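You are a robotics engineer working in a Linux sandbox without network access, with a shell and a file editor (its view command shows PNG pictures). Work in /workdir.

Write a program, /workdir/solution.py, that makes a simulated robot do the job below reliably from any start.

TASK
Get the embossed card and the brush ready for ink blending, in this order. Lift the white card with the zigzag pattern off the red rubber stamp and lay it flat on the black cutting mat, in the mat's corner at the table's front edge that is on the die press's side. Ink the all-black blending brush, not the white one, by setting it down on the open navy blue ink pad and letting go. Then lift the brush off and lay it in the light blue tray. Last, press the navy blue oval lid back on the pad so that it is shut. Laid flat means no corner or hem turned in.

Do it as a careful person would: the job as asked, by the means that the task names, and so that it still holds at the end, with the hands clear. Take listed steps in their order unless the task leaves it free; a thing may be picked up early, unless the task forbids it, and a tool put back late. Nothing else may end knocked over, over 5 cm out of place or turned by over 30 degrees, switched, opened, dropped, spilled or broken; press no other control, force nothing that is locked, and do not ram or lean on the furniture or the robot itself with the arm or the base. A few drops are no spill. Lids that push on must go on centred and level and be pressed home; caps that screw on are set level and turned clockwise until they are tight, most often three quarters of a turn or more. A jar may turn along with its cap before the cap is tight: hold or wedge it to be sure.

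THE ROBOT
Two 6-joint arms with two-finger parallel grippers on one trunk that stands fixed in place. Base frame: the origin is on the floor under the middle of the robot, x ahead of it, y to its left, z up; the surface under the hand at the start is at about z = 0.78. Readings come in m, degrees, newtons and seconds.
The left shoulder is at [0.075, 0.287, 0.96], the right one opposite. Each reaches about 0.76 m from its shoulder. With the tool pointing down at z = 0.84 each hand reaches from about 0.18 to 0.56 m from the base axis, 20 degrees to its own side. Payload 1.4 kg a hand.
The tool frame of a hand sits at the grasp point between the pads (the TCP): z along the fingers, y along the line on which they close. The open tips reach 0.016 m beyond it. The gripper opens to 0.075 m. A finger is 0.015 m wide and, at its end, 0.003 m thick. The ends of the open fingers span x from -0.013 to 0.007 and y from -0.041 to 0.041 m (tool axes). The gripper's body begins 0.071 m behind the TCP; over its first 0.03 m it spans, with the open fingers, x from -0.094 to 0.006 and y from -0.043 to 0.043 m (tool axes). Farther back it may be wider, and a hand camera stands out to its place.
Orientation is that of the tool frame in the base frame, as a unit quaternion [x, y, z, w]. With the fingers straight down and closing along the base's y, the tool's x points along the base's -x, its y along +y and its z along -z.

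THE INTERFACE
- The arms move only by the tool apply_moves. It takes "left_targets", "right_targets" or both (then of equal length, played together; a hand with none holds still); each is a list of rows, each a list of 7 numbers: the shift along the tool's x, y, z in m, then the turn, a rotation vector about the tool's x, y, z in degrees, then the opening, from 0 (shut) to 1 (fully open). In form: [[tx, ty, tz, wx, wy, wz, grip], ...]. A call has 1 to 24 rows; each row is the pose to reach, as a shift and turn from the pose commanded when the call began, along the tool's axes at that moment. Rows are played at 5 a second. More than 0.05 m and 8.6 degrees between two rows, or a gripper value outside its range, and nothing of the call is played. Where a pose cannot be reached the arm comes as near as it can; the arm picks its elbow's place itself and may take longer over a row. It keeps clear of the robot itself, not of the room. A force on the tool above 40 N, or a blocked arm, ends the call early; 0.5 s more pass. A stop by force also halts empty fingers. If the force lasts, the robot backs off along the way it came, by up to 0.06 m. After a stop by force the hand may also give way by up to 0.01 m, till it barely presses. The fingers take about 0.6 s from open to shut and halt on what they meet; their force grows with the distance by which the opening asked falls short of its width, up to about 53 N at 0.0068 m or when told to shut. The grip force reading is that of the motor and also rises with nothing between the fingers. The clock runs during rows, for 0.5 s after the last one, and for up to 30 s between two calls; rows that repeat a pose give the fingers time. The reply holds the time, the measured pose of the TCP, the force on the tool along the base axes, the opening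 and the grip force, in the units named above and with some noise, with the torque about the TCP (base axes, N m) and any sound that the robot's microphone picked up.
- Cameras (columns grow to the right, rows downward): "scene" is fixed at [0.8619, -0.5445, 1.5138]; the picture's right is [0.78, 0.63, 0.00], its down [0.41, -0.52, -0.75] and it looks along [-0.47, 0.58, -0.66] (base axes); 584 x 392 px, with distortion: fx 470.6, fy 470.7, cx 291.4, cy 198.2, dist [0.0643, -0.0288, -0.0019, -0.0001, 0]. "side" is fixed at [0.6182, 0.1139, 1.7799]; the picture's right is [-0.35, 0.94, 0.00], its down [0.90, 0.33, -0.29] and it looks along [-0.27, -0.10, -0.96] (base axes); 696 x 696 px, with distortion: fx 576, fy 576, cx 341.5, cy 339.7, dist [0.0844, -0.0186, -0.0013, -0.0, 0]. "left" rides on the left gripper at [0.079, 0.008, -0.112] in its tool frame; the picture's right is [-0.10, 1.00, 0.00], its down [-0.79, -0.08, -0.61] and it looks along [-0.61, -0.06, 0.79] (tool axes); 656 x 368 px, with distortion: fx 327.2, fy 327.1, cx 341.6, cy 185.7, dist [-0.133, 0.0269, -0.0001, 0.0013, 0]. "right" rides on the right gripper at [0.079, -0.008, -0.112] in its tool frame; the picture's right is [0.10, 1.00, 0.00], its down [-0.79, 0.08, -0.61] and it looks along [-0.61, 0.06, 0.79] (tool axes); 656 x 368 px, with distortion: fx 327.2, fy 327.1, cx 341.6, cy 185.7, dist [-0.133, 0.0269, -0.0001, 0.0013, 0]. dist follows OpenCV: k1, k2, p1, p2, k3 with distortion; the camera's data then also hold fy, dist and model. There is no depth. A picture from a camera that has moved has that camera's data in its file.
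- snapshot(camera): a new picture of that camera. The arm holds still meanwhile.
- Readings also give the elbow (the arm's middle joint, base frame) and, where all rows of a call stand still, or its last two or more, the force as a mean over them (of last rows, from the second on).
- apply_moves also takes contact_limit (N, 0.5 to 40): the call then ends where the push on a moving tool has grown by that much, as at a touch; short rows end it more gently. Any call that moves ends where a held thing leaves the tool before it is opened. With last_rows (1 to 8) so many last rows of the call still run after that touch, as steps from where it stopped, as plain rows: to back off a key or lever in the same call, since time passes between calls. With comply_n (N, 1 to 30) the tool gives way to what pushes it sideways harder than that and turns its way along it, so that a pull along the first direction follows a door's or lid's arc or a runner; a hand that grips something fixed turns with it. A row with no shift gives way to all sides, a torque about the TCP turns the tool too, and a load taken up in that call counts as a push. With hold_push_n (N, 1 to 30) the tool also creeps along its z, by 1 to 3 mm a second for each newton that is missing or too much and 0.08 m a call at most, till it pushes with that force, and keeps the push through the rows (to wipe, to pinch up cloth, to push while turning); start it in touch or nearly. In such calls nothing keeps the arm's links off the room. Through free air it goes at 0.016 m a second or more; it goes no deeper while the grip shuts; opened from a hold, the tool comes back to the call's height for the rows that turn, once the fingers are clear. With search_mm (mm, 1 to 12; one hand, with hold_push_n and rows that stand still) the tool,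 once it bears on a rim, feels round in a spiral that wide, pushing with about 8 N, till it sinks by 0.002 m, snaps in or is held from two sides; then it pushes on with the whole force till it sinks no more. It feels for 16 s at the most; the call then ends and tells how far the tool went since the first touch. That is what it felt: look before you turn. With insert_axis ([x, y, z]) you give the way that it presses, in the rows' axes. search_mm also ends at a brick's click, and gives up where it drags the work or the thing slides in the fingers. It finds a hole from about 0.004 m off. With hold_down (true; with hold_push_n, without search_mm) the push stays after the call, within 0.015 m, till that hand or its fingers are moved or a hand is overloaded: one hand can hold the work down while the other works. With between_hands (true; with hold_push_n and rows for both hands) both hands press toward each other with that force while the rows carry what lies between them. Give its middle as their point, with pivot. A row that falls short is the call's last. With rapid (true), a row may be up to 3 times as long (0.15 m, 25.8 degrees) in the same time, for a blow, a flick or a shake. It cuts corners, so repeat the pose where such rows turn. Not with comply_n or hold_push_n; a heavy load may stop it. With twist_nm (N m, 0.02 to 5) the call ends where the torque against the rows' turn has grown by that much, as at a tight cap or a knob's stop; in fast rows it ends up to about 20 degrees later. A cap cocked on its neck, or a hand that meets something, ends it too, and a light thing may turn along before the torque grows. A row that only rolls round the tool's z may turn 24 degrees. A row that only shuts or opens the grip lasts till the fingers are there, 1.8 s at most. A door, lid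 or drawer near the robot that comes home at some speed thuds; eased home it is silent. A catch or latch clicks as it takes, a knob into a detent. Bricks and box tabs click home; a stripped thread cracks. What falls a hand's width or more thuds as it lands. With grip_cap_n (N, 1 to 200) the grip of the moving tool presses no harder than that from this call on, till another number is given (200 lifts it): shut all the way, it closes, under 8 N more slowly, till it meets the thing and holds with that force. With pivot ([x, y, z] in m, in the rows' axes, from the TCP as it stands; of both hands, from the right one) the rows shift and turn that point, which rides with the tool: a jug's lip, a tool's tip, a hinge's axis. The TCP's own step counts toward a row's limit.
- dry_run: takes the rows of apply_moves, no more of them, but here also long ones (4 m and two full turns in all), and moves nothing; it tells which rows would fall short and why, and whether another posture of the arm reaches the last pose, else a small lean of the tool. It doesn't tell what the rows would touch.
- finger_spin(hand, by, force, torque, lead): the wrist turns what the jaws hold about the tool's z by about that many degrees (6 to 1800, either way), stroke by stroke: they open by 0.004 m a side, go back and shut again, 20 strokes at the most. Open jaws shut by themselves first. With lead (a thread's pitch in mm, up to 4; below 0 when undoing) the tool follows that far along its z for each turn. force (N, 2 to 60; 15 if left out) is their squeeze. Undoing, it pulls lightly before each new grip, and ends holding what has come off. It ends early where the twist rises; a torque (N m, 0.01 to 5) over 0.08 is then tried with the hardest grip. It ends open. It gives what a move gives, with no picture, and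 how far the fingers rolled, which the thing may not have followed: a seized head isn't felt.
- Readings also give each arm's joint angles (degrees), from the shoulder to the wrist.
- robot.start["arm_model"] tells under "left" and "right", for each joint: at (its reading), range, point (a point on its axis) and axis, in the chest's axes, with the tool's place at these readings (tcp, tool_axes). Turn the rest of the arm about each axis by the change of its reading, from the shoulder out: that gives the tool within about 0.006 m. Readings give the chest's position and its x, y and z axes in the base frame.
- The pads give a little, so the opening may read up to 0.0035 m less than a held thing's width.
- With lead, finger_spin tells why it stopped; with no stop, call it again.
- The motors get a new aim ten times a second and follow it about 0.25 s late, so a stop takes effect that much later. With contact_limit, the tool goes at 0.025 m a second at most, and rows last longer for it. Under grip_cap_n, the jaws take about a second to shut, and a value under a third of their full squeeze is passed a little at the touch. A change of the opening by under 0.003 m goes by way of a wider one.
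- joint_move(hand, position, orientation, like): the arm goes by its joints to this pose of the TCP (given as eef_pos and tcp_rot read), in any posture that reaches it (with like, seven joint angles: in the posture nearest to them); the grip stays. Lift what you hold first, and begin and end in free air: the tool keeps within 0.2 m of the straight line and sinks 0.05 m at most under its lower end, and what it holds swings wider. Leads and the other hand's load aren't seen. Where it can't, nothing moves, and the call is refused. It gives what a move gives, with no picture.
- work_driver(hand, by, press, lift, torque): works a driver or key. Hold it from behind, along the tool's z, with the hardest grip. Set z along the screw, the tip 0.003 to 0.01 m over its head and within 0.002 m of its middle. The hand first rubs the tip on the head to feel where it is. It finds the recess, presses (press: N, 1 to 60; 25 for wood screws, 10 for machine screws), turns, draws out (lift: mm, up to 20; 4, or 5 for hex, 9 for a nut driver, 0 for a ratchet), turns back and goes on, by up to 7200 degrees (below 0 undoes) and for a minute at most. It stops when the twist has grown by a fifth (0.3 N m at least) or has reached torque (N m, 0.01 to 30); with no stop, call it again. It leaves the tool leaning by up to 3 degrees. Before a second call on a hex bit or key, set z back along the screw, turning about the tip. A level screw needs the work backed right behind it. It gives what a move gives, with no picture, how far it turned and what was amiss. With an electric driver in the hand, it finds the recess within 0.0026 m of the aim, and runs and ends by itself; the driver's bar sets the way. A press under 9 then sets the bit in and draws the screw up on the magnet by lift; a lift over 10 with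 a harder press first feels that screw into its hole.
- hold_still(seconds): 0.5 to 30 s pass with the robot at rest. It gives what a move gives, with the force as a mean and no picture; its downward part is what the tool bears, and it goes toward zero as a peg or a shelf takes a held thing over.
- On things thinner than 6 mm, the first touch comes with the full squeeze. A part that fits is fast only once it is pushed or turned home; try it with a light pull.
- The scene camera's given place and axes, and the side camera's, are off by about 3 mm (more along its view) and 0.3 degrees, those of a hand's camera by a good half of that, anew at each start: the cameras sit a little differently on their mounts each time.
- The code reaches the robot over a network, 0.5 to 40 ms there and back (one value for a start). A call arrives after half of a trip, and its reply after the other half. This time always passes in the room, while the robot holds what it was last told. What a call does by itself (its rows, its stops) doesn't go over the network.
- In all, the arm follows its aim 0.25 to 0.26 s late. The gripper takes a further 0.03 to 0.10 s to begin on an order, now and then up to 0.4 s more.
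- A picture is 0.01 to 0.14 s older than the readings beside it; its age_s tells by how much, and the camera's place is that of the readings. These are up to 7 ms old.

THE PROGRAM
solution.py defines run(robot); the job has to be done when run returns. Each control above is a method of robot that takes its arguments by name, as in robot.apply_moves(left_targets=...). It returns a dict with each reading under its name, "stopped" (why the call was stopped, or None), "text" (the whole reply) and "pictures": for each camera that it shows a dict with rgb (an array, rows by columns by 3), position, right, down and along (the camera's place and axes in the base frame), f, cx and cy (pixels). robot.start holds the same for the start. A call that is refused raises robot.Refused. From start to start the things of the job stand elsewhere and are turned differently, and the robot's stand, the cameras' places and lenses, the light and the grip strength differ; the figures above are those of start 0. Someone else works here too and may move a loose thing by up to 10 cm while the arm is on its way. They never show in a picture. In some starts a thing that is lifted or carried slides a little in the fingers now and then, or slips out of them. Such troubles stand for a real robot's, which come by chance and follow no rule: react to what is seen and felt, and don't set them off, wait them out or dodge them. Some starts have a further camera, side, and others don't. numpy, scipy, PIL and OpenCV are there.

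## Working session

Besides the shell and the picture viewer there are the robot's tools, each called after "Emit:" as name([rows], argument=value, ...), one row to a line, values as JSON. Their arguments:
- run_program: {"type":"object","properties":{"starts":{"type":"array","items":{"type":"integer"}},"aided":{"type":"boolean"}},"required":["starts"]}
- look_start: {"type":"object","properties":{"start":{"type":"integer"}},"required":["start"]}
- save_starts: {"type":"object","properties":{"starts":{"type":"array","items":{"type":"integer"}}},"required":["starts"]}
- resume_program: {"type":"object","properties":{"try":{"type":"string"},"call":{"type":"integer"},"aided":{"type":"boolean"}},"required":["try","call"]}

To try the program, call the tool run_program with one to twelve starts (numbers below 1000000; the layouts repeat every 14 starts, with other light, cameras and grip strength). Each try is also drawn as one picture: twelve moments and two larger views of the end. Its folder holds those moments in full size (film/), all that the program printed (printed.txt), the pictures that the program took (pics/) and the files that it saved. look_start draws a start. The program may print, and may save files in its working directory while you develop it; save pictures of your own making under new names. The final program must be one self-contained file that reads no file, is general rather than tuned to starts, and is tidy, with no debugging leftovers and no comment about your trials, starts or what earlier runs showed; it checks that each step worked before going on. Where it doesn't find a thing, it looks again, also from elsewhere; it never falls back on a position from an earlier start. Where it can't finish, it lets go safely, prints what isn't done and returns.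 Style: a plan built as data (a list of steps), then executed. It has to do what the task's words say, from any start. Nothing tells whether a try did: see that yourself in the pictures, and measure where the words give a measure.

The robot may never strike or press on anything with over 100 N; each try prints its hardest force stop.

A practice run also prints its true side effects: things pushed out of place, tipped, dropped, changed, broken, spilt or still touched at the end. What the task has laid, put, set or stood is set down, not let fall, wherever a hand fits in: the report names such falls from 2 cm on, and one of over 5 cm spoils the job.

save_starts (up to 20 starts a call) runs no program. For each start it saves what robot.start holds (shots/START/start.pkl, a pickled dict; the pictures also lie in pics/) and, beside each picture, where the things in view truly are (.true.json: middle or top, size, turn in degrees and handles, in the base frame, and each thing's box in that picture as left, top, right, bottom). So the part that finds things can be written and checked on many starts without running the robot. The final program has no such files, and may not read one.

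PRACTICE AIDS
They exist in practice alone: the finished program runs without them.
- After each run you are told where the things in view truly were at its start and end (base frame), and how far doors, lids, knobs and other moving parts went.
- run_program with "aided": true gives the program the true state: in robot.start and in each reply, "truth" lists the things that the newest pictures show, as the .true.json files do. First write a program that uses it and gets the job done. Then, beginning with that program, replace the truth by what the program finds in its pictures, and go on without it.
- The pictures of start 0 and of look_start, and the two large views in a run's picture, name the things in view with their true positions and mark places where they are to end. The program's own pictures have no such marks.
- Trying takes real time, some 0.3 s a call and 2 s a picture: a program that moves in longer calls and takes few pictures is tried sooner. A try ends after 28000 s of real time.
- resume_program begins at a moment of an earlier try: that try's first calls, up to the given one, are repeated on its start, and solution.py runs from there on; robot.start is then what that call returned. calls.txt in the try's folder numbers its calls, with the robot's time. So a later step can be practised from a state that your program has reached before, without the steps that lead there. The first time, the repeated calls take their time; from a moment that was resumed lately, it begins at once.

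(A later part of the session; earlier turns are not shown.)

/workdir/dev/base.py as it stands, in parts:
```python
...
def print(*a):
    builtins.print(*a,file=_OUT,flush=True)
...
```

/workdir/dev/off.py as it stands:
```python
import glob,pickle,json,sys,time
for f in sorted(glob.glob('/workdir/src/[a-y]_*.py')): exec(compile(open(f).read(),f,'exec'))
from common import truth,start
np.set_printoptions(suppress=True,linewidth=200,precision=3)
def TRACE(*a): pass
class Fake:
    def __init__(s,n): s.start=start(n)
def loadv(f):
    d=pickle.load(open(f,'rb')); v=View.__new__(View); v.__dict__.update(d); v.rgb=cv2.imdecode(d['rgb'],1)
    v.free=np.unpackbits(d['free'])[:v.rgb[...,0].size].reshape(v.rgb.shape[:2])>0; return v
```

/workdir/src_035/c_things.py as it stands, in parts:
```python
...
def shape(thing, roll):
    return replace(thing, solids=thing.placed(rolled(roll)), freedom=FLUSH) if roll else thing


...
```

View /workdir/dev/t1.png

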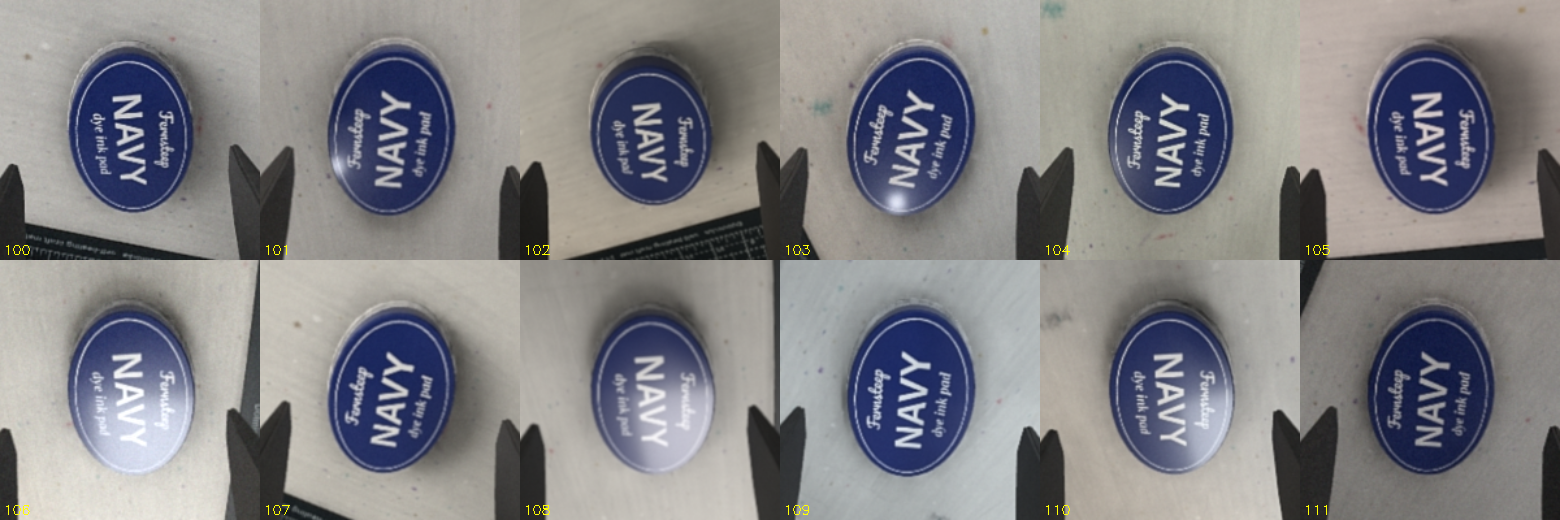

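View /workdir/dev/t.png

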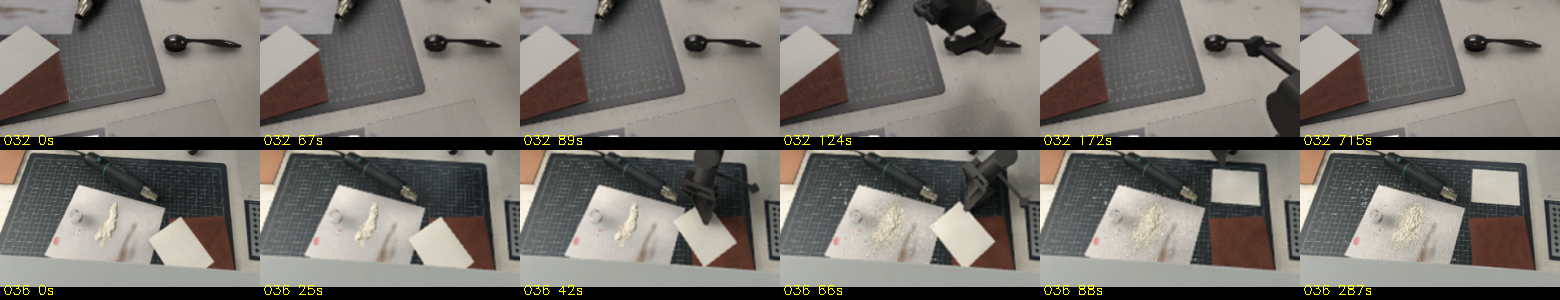

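```bash
cd /workdir && ls runs | tail -30 && ls runs/036_start102 runs/036_start102/film && cat runs/036_start102/calls.txt | head -80
```

```text
029_start46
029_start47
029_start50
029_start52
029_start54
031_start46
032_start36
032_start46
033_start46
034_start46
035_start43
035_start46
035_start48
035_start49
035_start51
035_start53
035_start55
035_start56
036_start100
036_start101
036_start102
036_start103
036_start104
036_start105
036_start106
036_start107
036_start108
036_start109
036_start110
036_start111
runs/036_start102:
calls.txt
film
film.png
pics
printed.txt
solution.py

runs/036_start102/film:
00_0s.png
01_8s.png
02_25s.png
03_42s.png
04_66s.png
05_88s.png
06_106s.png
07_124s.png
08_158s.png
09_188s.png
10_238s.png
11_287s.png
1 4.4 s apply_moves
2 8.0 s apply_moves
3 8.0 s snapshot
4 8.0 s snapshot
5 8.3 s snapshot
6 8.3 s snapshot
7 8.4 s snapshot
8 8.5 s snapshot
9 8.7 s snapshot
10 8.7 s snapshot
11 14.1 s apply_moves
12 14.1 s snapshot
13 17.0 s apply_moves
14 17.0 s snapshot
15 20.1 s apply_moves
16 20.2 s snapshot
17 23.3 s apply_moves
18 23.3 s snapshot
19 25.5 s apply_moves
20 25.5 s snapshot
21 28.2 s apply_moves
22 28.3 s snapshot
23 29.9 s apply_moves
24 31.1 s apply_moves
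25 32.8 s apply_moves
26 33.9 s apply_moves
27 34.8 s apply_moves
28 36.2 s apply_moves
29 37.5 s apply_moves
30 38.6 s apply_moves
31 39.9 s apply_moves
32 41.0 s apply_moves
33 42.2 s apply_moves
34 43.5 s apply_moves
35 44.7 s apply_moves
36 46.1 s apply_moves
37 46.1 s snapshot
38 48.5 s apply_moves
39 49.7 s apply_moves
40 49.7 s snapshot
41 52.1 s apply_moves
42 53.1 s apply_moves
43 54.0 s apply_moves
44 55.6 s apply_moves
45 56.5 s apply_moves
46 57.5 s apply_moves
47 59.0 s apply_moves
48 59.9 s apply_moves
49 61.1 s apply_moves
50 62.0 s apply_moves
51 63.0 s apply_moves
52 63.9 s apply_moves
53 64.9 s apply_moves
54 66.2 s apply_moves
55 68.6 s apply_moves
56 69.9 s apply_moves
57 71.5 s apply_moves
58 74.6 s apply_moves
59 76.8 s apply_moves
60 78.5 s apply_moves
61 79.7 s apply_moves
62 82.2 s apply_moves
63 83.8 s apply_moves
64 85.1 s apply_moves
65 86.4 s apply_moves
66 87.8 s apply_moves
67 89.3 s apply_moves
68 90.5 s apply_moves
69 92.7 s apply_moves
70 92.7 s snapshot
71 98.1 s apply_moves
72 100.1 s apply_moves
73 100.1 s snapshot
74 100.1 s snapshot
75 105.2 s snapshot
76 105.3 s snapshot
77 105.5 s snapshot
78 105.5 s snapshot
79 106.0 s snapshot
80 106.0 s snapshot
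```

```bash
cd /workdir && cat src/f_card.py
```

```text
# ---------------------------------------------------------------------------- the card

CARD_MARGIN = 0.03          # from the mat's two edges
SCOOP_OPENING, SCOOP_SLOPE, SCOOP_DEPTH = 0.03, 24 * DEG, 0.013
LOOSE_OPENING = 0.005       # lets the card tilt between the fingers, so that it is not creased
SLIDING_OPENING = 0.045
PINCH_TURN = 4.5 * DEG      # how far the closing finger turns a card that it takes off centre
LAYING_SLOPE, LAYING_HEIGHT = 35 * DEG, 0.025
CARD_CORNERS = box(*(np.outer(CARD_SIZE, (-0.5, 0.5))), (0,))


def card_goal(bench):
    x, y = (np.array(MAT_SIZE) - CARD_SIZE[::-1]) / 2 - CARD_MARGIN
    return bench.places[MAT] @ flat(-x, bench.press_side * y, MAT_Z - TABLE_Z, np.pi / 2)


def on_stamp(bench, points):
    """How far inside the stamp's outline these points lie."""
    return STAMP_SIZE / 2 - np.abs(apply(inverse(bench.places[STAMP]), points)[..., :2]).max(-1)


def sideways(lip, roll, slope, opening, ahead=0.0, z=MAT_Z):
    """The hand on its side, pointing along the lip's x, its lower fingertip there at height z."""
    turn = slanted(yaw_of(lip), slope, roll)
    tip = [0, -np.sign(turn[2, 1]) * (opening / 2 + 0.003), TIP]
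    return pose(turn, np.r_[apply(lip, [ahead, 0, 0])[:2], z] - turn @ tip)


@dataclass
class Scoop:
    pull: np.ndarray        # the shift that makes the card overhang the stamp enough
    lip: np.ndarray         # where and which way a finger goes under it, in the card's frame
    roll: float
    goal: np.ndarray        # the card's pose as laid


def ways_to_scoop(toward):
    """Lips beside the corner that lies toward this way of the card's frame, the best first.

    Each comes with the side that the hand lies on and how far askew the card would be laid.
    """
    end, edge = np.where(toward > 0, 1, -1)
    x, y = CARD_SIZE / 2
    lips = [(0, flat(end * (x - 0.028), edge * y, 0, -edge * np.pi / 2)),
            (60, flat(end * x, edge * (y - 0.028), 0, (end + 1) * np.pi / 2))]
    ways = [(cost + abs(skew) - 20 * side + 1.5 * abs(askew),
             lip @ pose(rot_z(skew * DEG)), side, askew * DEG)
            for cost, lip in lips for skew in (0, 10, -10, 20, -20, 30, -30)
            for side in (1, -1) for askew in (0, 10, -10, 25, -25, 50, -50, 90)]
    return [way[1:] for way in sorted(ways, key=itemgetter(0))]


def plan_scoop(bench, arm):
    card, corner = bench.places[CARD], card_goal(bench)
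    toward = np.r_[(corner - card)[:2, 3] / apart(corner, card), 0]
    hand = hand_points(SCOOP_OPENING)
    for lip, side, askew in ways_to_scoop(toward @ card[:3, :2]):
        roll = side * bench.press_side * np.pi / 2
        under = sideways(card @ lip, roll, SCOOP_SLOPE, SCOOP_OPENING, SCOOP_DEPTH)
        low = apply(under, hand)
        low = low[low[:, 2] < STAMP_Z + 0.003]
        pulls = (by * toward for by in np.arange(0, 0.2, 0.004))
        pull = next((p for p in pulls if on_stamp(bench, low + p).max() < -0.007), None)
        if pull is None or on_stamp(bench, card[:3, 3] + pull) < 0.005:
            continue
        goal = corner @ pose(rot_z(askew))
        if (goal @ lip)[:2, 0] @ (goal[:2, 3] - arm.shoulder[:2]) < 0:
            goal = goal @ pose(rot_z(np.pi))
        before = sideways(card @ lip, roll, SCOOP_SLOPE, SCOOP_OPENING, -0.015)
        laid = sideways(goal @ lip, roll, LAYING_SLOPE, 0, z=MAT_Z + LAYING_HEIGHT)
        if arm.reaches(shift(*pull) @ under, shift(*pull) @ before, laid, laid @ shift(z=-0.035),
                       margin=DEG):
            TRACE('scoop plan', pull.round(3), round(yaw_of(lip) / DEG), side, askew / DEG)
            return Scoop(pull, lip, roll, goal)
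    return None


def stroke(arm, start, end):
    """Put the fingertips down on a thing, draw it along and lift them off."""
    arm.travel(shift(z=0.03) @ start)
    arm.settle(shift(z=0.012) @ start, 0.0015, tries=3)
    arm.settle(start, 0.0015, tries=3)
    way = difference(end, start)
    count = int(max(np.hypot(*way[:2]) / 0.0125, abs(way[5]) / (6 * DEG))) + 1
    for i in range(1, count + 1):
        arm.settle(shift(z=-0.001) @ between(start, end, i / count), tries=1)
    arm.move(shift(z=0.04) @ end, pace=0.01)


def pull_card(bench, arm, pull):
    """Draw the card along with one fingertip, set down ahead of its middle so that it trails."""
    card = bench.resting(CARD, bench.places[CARD])
    for ahead, slope, margin in product((0.026, 0.042), (40, 33, 27), (4, 0)):
        touch = card[:3, 3] + ahead * pull / np.linalg.norm(pull)
        lip, roll = flat(*touch, arm.heading(touch)), bench.press_side * np.pi / 2
        start = sideways(lip, roll, slope * DEG, 0.02, z=card[2, 3] - 0.001)
        if arm.reaches(start, shift(z=0.03) @ start, shift(*pull) @ start, margin=margin * DEG):
            arm.opening, bench.places[CARD] = 0.02, shift(*pull) @ card
            return stroke(arm, start, shift(*pull) @ start)
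    raise StepFailed("the card is out of reach")


def slide(bench, arm, thing, goal):
    """Shift and turn a flat thing toward a pose under two fingertips. Gives whether it could."""
    here = bench.resting(thing, bench.places[thing])
    turn = np.clip(wrap(yaw_of(goal) - yaw_of(here), np.pi), -40 * DEG, 40 * DEG)
    heading = arm.heading((here + goal)[:3, 3] / 2)
    touch = [0, 0, np.vstack(thing.solids)[:, 2].max() - 0.002]
    for facing, slope in product((heading, heading / 2, 0), (85, 75, 65, 57, 50, 100)):
        axes = [slanted(facing + part * turn, slope * DEG, 0) for part in (-0.5, 0.5)]
        start, end = (pose(a, apply(T, touch) - a @ [0.005, 0, TIP])
                      for a, T in zip(axes, (here, goal)))
        if arm.reaches(start, end, shift(z=0.04) @ start, shift(z=0.04) @ end,
                       margin=2 * DEG, opening=SLIDING_OPENING):
            arm.opening = SLIDING_OPENING
            bench.places[thing] = flat(*goal[:3, 3], yaw_of(here) + turn)
            stroke(arm, start, end)
            return True
    return False


def look_at_card(bench, arm):
    bench.find(STAMP)
    bench.measure(bench.inspect(arm, CARD), STAMP)


def scoop_card(bench, arm, scoop):
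    """Slip the lower finger under the card's overhang and pinch it."""
    def hand(ahead, height):
        return sideways(bench.places[CARD] @ scoop.lip, scoop.roll, SCOOP_SLOPE, SCOOP_OPENING,
                        ahead, MAT_Z + height)

    arm.opening = SCOOP_OPENING
    arm.travel(hand(-0.015, 0.05))
    off = bench.measure(arm.look(), CARD)
    if off is not None and off > 0.012:
        raise StepFailed("the card has been moved")
    arm.settle(hand(-0.012, 0.012), 0.0015, tries=3)
    felt = -0.004 - arm.settle(hand(-0.010, -0.004), 0.001, tries=3)[2]     # the mat's real height
    for ahead in np.linspace(-0.006, SCOOP_DEPTH, 4):
        arm.settle(hand(ahead, felt - 0.001), 0.001, tries=2)
    arm.grip(LOOSE_OPENING, grip_cap_n=200)
    arm.settle(sideways(bench.places[CARD] @ scoop.lip, scoop.roll, SCOOP_SLOPE, LOOSE_OPENING,
                        SCOOP_DEPTH + 0.009, STAMP_Z + 0.031), tries=1)
    TRACE('loose', ERR(CARD, bench.places[CARD], arm))
    width = arm.grip(0)
    TRACE('card width', width, ERR(CARD, bench.places[CARD], arm))
    if width < 0.0004:
        arm.release(SCOOP_OPENING)
        raise StepFailed("the fingers closed on nothing")
    arm.taken_at = hand(SCOOP_DEPTH, 0.001), SCOOP_OPENING


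def lay_card(bench, arm, scoop):
    """Carry the pinched card low over the mat, set its far edge down, then the near one."""
    start = bench.places[CARD] @ scoop.lip
    end = scoop.goal @ scoop.lip @ pose(rot_z(-PINCH_TURN * np.sign(inverse(scoop.lip)[1, 3])))
    hang = apply(inverse(scoop.lip), CARD_CORNERS)[:, 0].max() * np.sin(SCOOP_SLOPE)

    def hand(lip, slope=SCOOP_SLOPE, z=STAMP_Z + hang + 0.012):
        return sideways(lip, scoop.roll, slope, 0, SCOOP_DEPTH, z)

    arm.settle(hand(start), 0.004, tries=2)
    TRACE('lifted', ERR(CARD, bench.places[CARD], arm))
    halfway = pose(between(start, end, 0.75)[:3, :3], between(start, end, 0.3)[:3, 3])
    arm.move(hand(halfway), hand(end), pace=0.012)
    bench.places[CARD] = scoop.goal
    TRACE('over', ERR(CARD, scoop.goal, arm))
    arm.settle(hand(end, z=MAT_Z + hang - 0.005), 0.002, tries=2)
    arm.grip(LOOSE_OPENING)
    arm.settle(hand(end, LAYING_SLOPE, MAT_Z + LAYING_HEIGHT), 0.002, tries=3)
    TRACE('down', ERR(CARD, scoop.goal, arm))
    for opening in (0.012, 0.026):
        arm.grip(opening)
        TRACE('open', ERR(CARD, scoop.goal, arm))
    arm.release(0.04)


def move_card(bench):
    """Lift the card off the stamp into the corner. One that is off the stamp is left to be slid."""
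    arm = bench.body.nearest(card_goal(bench))
    for _ in range(5):
        look_at_card(bench, arm)
        if on_stamp(bench, bench.places[CARD][:3, 3]) < 0:
            return
        scoop = plan_scoop(bench, arm)
        if scoop is None:
            way = (card_goal(bench) - bench.places[CARD])[:2, 3]
            pull_card(bench, arm, np.r_[0.03 * way / np.linalg.norm(way), 0])
        elif scoop.pull.any():
            pull_card(bench, arm, scoop.pull * (1 + 0.009 / np.linalg.norm(scoop.pull)))
        else:
            scoop_card(bench, arm, scoop)
            return lay_card(bench, arm, scoop)
    raise StepFailed("the card does not come to overhang the stamp")


def square_card(bench):
    """Check that the card lies flat in the corner, and slide it there if it does not."""
    arm = bench.body.nearest(card_goal(bench))
    for _ in range(6):
        view = bench.inspect(arm, CARD)
        mat, matched, *_ = fit([view], MAT, bench.places[MAT], (24, 10, 4), (*ON_LEVEL[:5], 0.006))
        TRACE('mat', matched, ERR(MAT, mat))
        if matched > 0.5:
            bench.places[MAT] = mat
        goal = card_goal(bench)
        corners = apply(inverse(goal) @ bench.places[CARD], CARD_CORNERS)
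        TRACE('card beyond', (np.abs(corners[:, :2]) - CARD_SIZE / 2).max())
        if (np.abs(corners[:, :2]) < CARD_SIZE / 2 + 0.011).all():
            return
        if not slide(bench, arm, CARD, goal):
            way = (goal - bench.places[CARD])[:2, 3]
            pull_card(bench, arm, np.r_[way * min(1, 0.1 / np.linalg.norm(way)), 0])
    raise StepFailed("the card does not lie in the corner")
```

```bash
cd /workdir && ls runs/036_start102/pics | head -60; cat dev/chk.py; python -c "
from PIL import Image
im=Image.open('runs/036_start102/film/03_42s.png'); print(im.size)"
```

```text
000_left.json
000_left.png
000_right.json
000_right.png
000_scene.json
000_scene.png
000_side.json
000_side.png
004_side.json
004_side.png
005_scene.json
005_scene.png
006_side.json
006_side.png
007_scene.json
007_scene.png
008_side.json
008_side.png
009_scene.json
009_scene.png
010_side.json
010_side.png
011_scene.json
011_scene.png
014_left.json
014_left.png
016_left.json
016_left.png
019_left.json
019_left.png
021_left.json
021_left.png
024_left.json
024_left.png
026_left.json
026_left.png
044_left.json
044_left.png
048_left.json
048_left.png
085_left.json
085_left.png
089_side.json
089_side.png
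090_scene.json
090_scene.png
091_side.json
091_side.png
092_scene.json
092_scene.png
093_side.json
093_side.png
094_scene.json
094_scene.png
095_side.json
095_side.png
096_scene.json
096_scene.png
100_left.json
100_left.png
# chk.py RUN : per start, the brush let go on the pad, and the last look at the lid
from vs import *
def pic(f):
    d=json.load(open(f[:-4]+'.json')); d['rgb']=cv2.imread(f)[...,::-1]; return View(d)
def navy(v):
    m=(NAVY(*v.hsv)>0.6).astype(np.uint8); m=cv2.morphologyEx(m,cv2.MORPH_OPEN,np.ones((3,3),np.uint8)); m=cv2.morphologyEx(m,cv2.MORPH_CLOSE,np.ones((15,15),np.uint8))
    n,l,s,c=cv2.connectedComponentsWithStats(m); return [(s[i,4],c[i]) for i in range(1,n) if s[i,4]>1500]
ims=[];names=[]
for d in sorted(glob.glob(f'/workdir/runs/{sys.argv[1]}_start*')):
    fs=[f for f in sorted(glob.glob(d+'/pics/*.png')) if 'left' in f or 'right' in f]
    v=pic(fs[-2]); c=max(navy(v),key=lambda b:b[0])[1].astype(int); x,y=np.clip(c-100,0,[456,168])
    ims.append(v.rgb[y:y+200,x:x+200]); names.append(d.split('start')[1])
sheet(ims,6,260,names,H=260)
(640, 400)
```

View /workdir/runs/036_start102/film/04_66s.png

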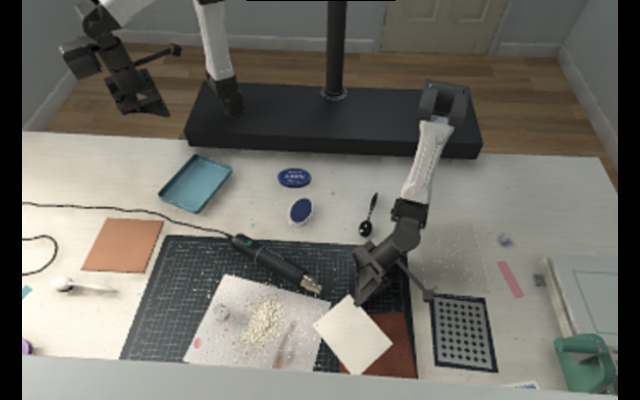

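```bash
cd /workdir && python -c "
import cv2,numpy as np
d='runs/036_start102/pics/'
fs=['014_left','024_left','026_left','044_left','048_left','085_left']
ims=[cv2.imread(d+f+'.png') for f in fs]
for im,f in zip(ims,fs): cv2.putText(im,f,(5,20),0,0.7,(0,0,255),2)
cv2.imwrite('dev/t.png',np.vstack([np.hstack(ims[i:i+2]) for i in (0,2,4)]))
a=cv2.imread(d+'000_side.png');b=cv2.imread(d+'010_side.png');c=cv2.imread(d+'089_side.png')
cv2.imwrite('dev/t2.png',np.hstack([a,c]))
"
```

```text
(no output)
```

View /workdir/dev/t.png

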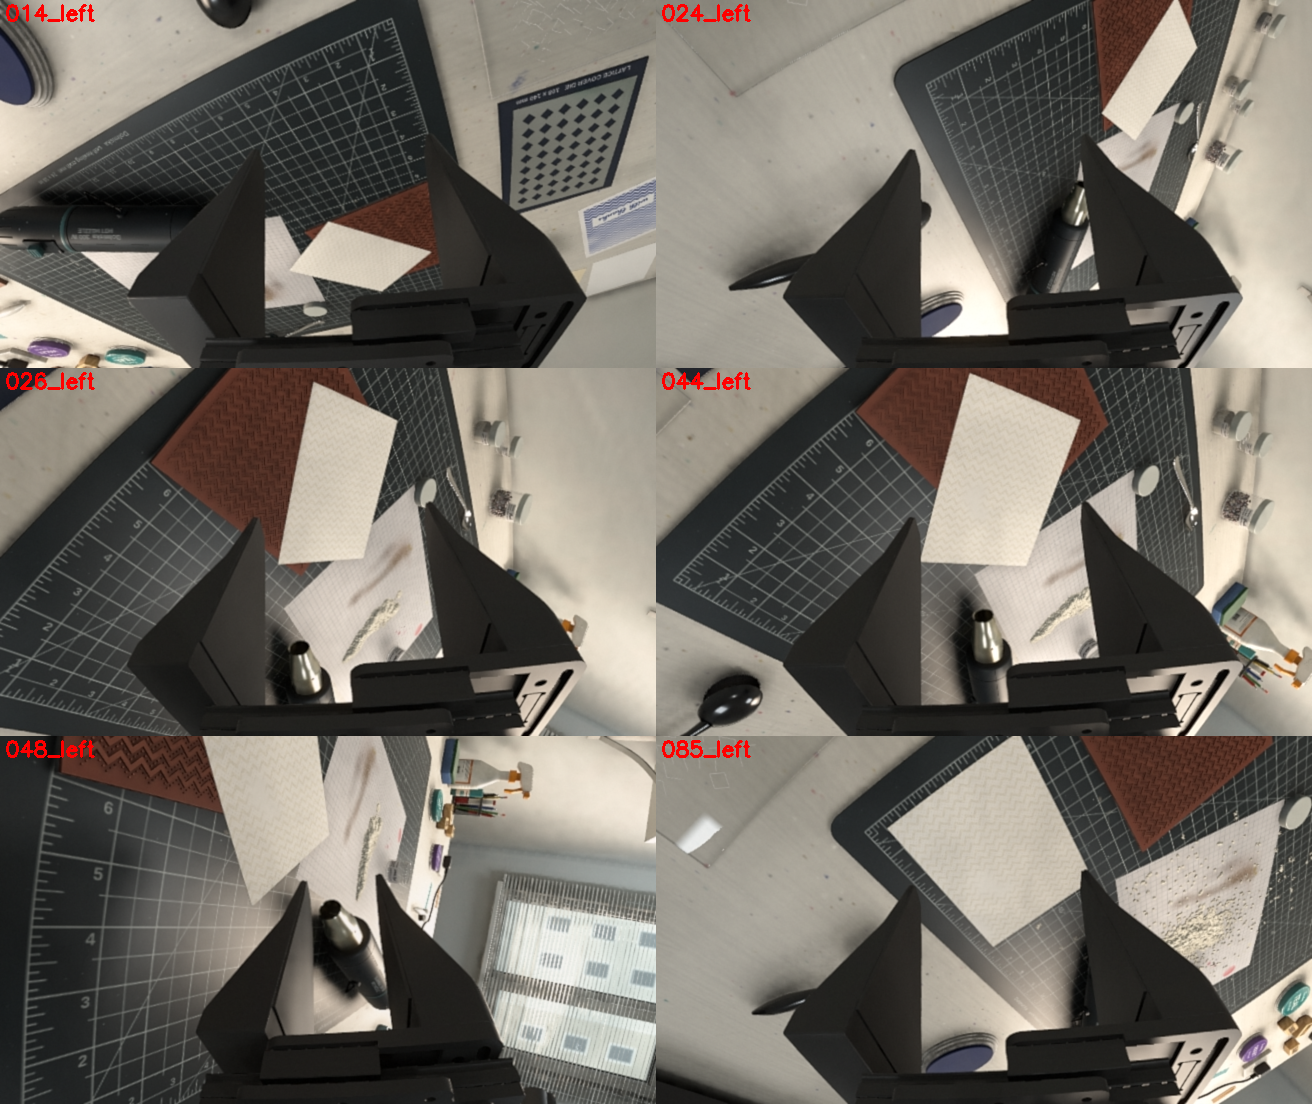

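View /workdir/dev/t2.png

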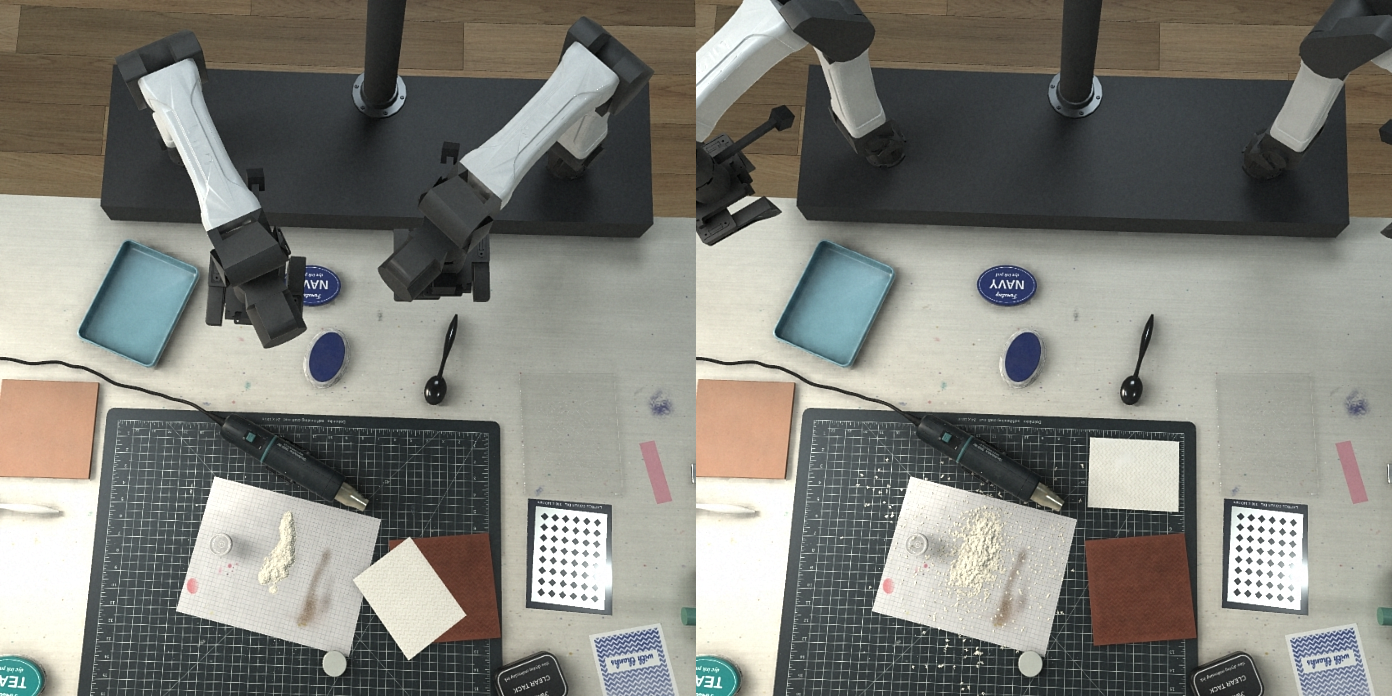

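```bash
cd /workdir && cat dev/vs.py && cat > dev/powder.py <<'EOF'
# powder.py RUN : per start, the first and last scene picture, rectified round the mat
import sys,glob,json,cv2,numpy as np
sys.path.insert(0,'/workdir')
def proj(d,P):
    R=np.array([d['right'],d['down'],d['along']]); q=(P-np.array(d['position']))@R.T
    K=np.array([[d['f'] if 'f' in d else d['fx'],0,d['cx']],[0,d.get('fy',d.get('f')),d['cy']],[0,0,1]])
    return cv2.projectPoints(q.reshape(-1,3),np.zeros(3),np.zeros(3),K,np.array(d['dist']))[0].reshape(P.shape[:-1]+(2,)).astype(np.float32)
xs=np.linspace(0.78,0.33,180); ys=np.linspace(0.35,-0.35,280)
P=np.stack([*np.meshgrid(xs,ys,indexing='ij'),np.full((180,280),0.783)],-1)
ims=[]
for d in sorted(sum((glob.glob(f'/workdir/runs/{r}*') for r in sys.argv[1:]),[])):
    cam='side' if glob.glob(d+'/pics/*_side.png') else 'scene'
    fs=sorted(glob.glob(d+f'/pics/*_{cam}.png'))
    pair=[]
    for f in (fs[0],fs[-1]):
        m=proj(json.load(open(f[:-4]+'.json')),P)
        pair.append(cv2.remap(cv2.imread(f),m[...,0],m[...,1],cv2.INTER_LINEAR))
    im=np.hstack(pair); cv2.putText(im,d.split('/')[-1],(3,15),0,0.5,(0,0,255),2); ims.append(im)
while len(ims)%3: ims.append(np.zeros_like(ims[0]))
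cv2.imwrite('/workdir/dev/t.png',np.vstack([np.hstack(ims[i:i+3]) for i in range(0,len(ims),3)]))
EOF
python dev/powder.py 036
```

```text
# vs.py RUN cols width [t] patterns : sheet of saved views, t = overlay truth
from off import *
import os
def toutline(t):
    if 'own_corners' in t: return np.array(t['own_corners'])
    T=flat(*t['centre'][:2],t['foot_top_z'][1],t['yaw']*DEG); a,b=np.array(t['size'][:2])/2
    if 'ink pad' in t['name']:
        k=np.linspace(0,2*np.pi,40); return apply(T,np.c_[a*np.cos(k),b*np.sin(k),0*k])
    if 'brush' in t['name']: T[2,3]=t['centre'][2]+0.003
    return apply(T,[[-a,-b,0],[a,-b,0],[a,b,0],[-a,b,0]])
def draw(im,v,P,col):
    P=np.concatenate([np.linspace(P[i],P[(i+1)%len(P)],6) for i in range(len(P))])
    if (apply(inverse(v.pose),P)[:,2]>0.02).all(): cv2.polylines(im,[(v.project(P)*16).astype(np.int32)],True,col,1,cv2.LINE_AA,4)
def sheet(ims,cols,W,names=None,H=None):
    H=H or W*368//656; out=[]
    for i,im in enumerate(ims):
        k=min(W/im.shape[1],H/im.shape[0]); im=cv2.resize(im,None,fx=k,fy=k,interpolation=cv2.INTER_AREA if k<1 else cv2.INTER_LINEAR)[:H,:W]; c=np.zeros((H,W,3),np.uint8); c[:im.shape[0],:im.shape[1]]=im
        if names: cv2.putText(c,str(names[i]),(3,H-6),0,0.45,(255,255,0),1)
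        out.append(c)
    while len(out)%cols: out.append(out[0]*0)
    cv2.imwrite('/workdir/dev/t.png',np.vstack([np.hstack(out[i:i+cols]) for i in range(0,len(out),cols)])[...,::-1])
if __name__=='__main__':
    run=sorted(glob.glob(f'/workdir/runs/{sys.argv[1]}*'))[0]; pats=sys.argv[4:]; ims=[]; names=[]
    for f in [f for p in pats if p!='t' for f in sorted(glob.glob(f'{run}/v{p}*.pkl'))]:
        v=loadv(f); im=v.rgb.copy()
        if 't' in pats:
            for n in ('ink pad','ink pad lid','blending brush','powder tray','zigzag card'):
                if n in v.truth: draw(im,v,toutline(v.truth[n]),(0,255,0))
        ims.append(im); names.append(os.path.basename(f)[:-4])
    sheet(ims,int(sys.argv[2]),int(sys.argv[3]),names)
```

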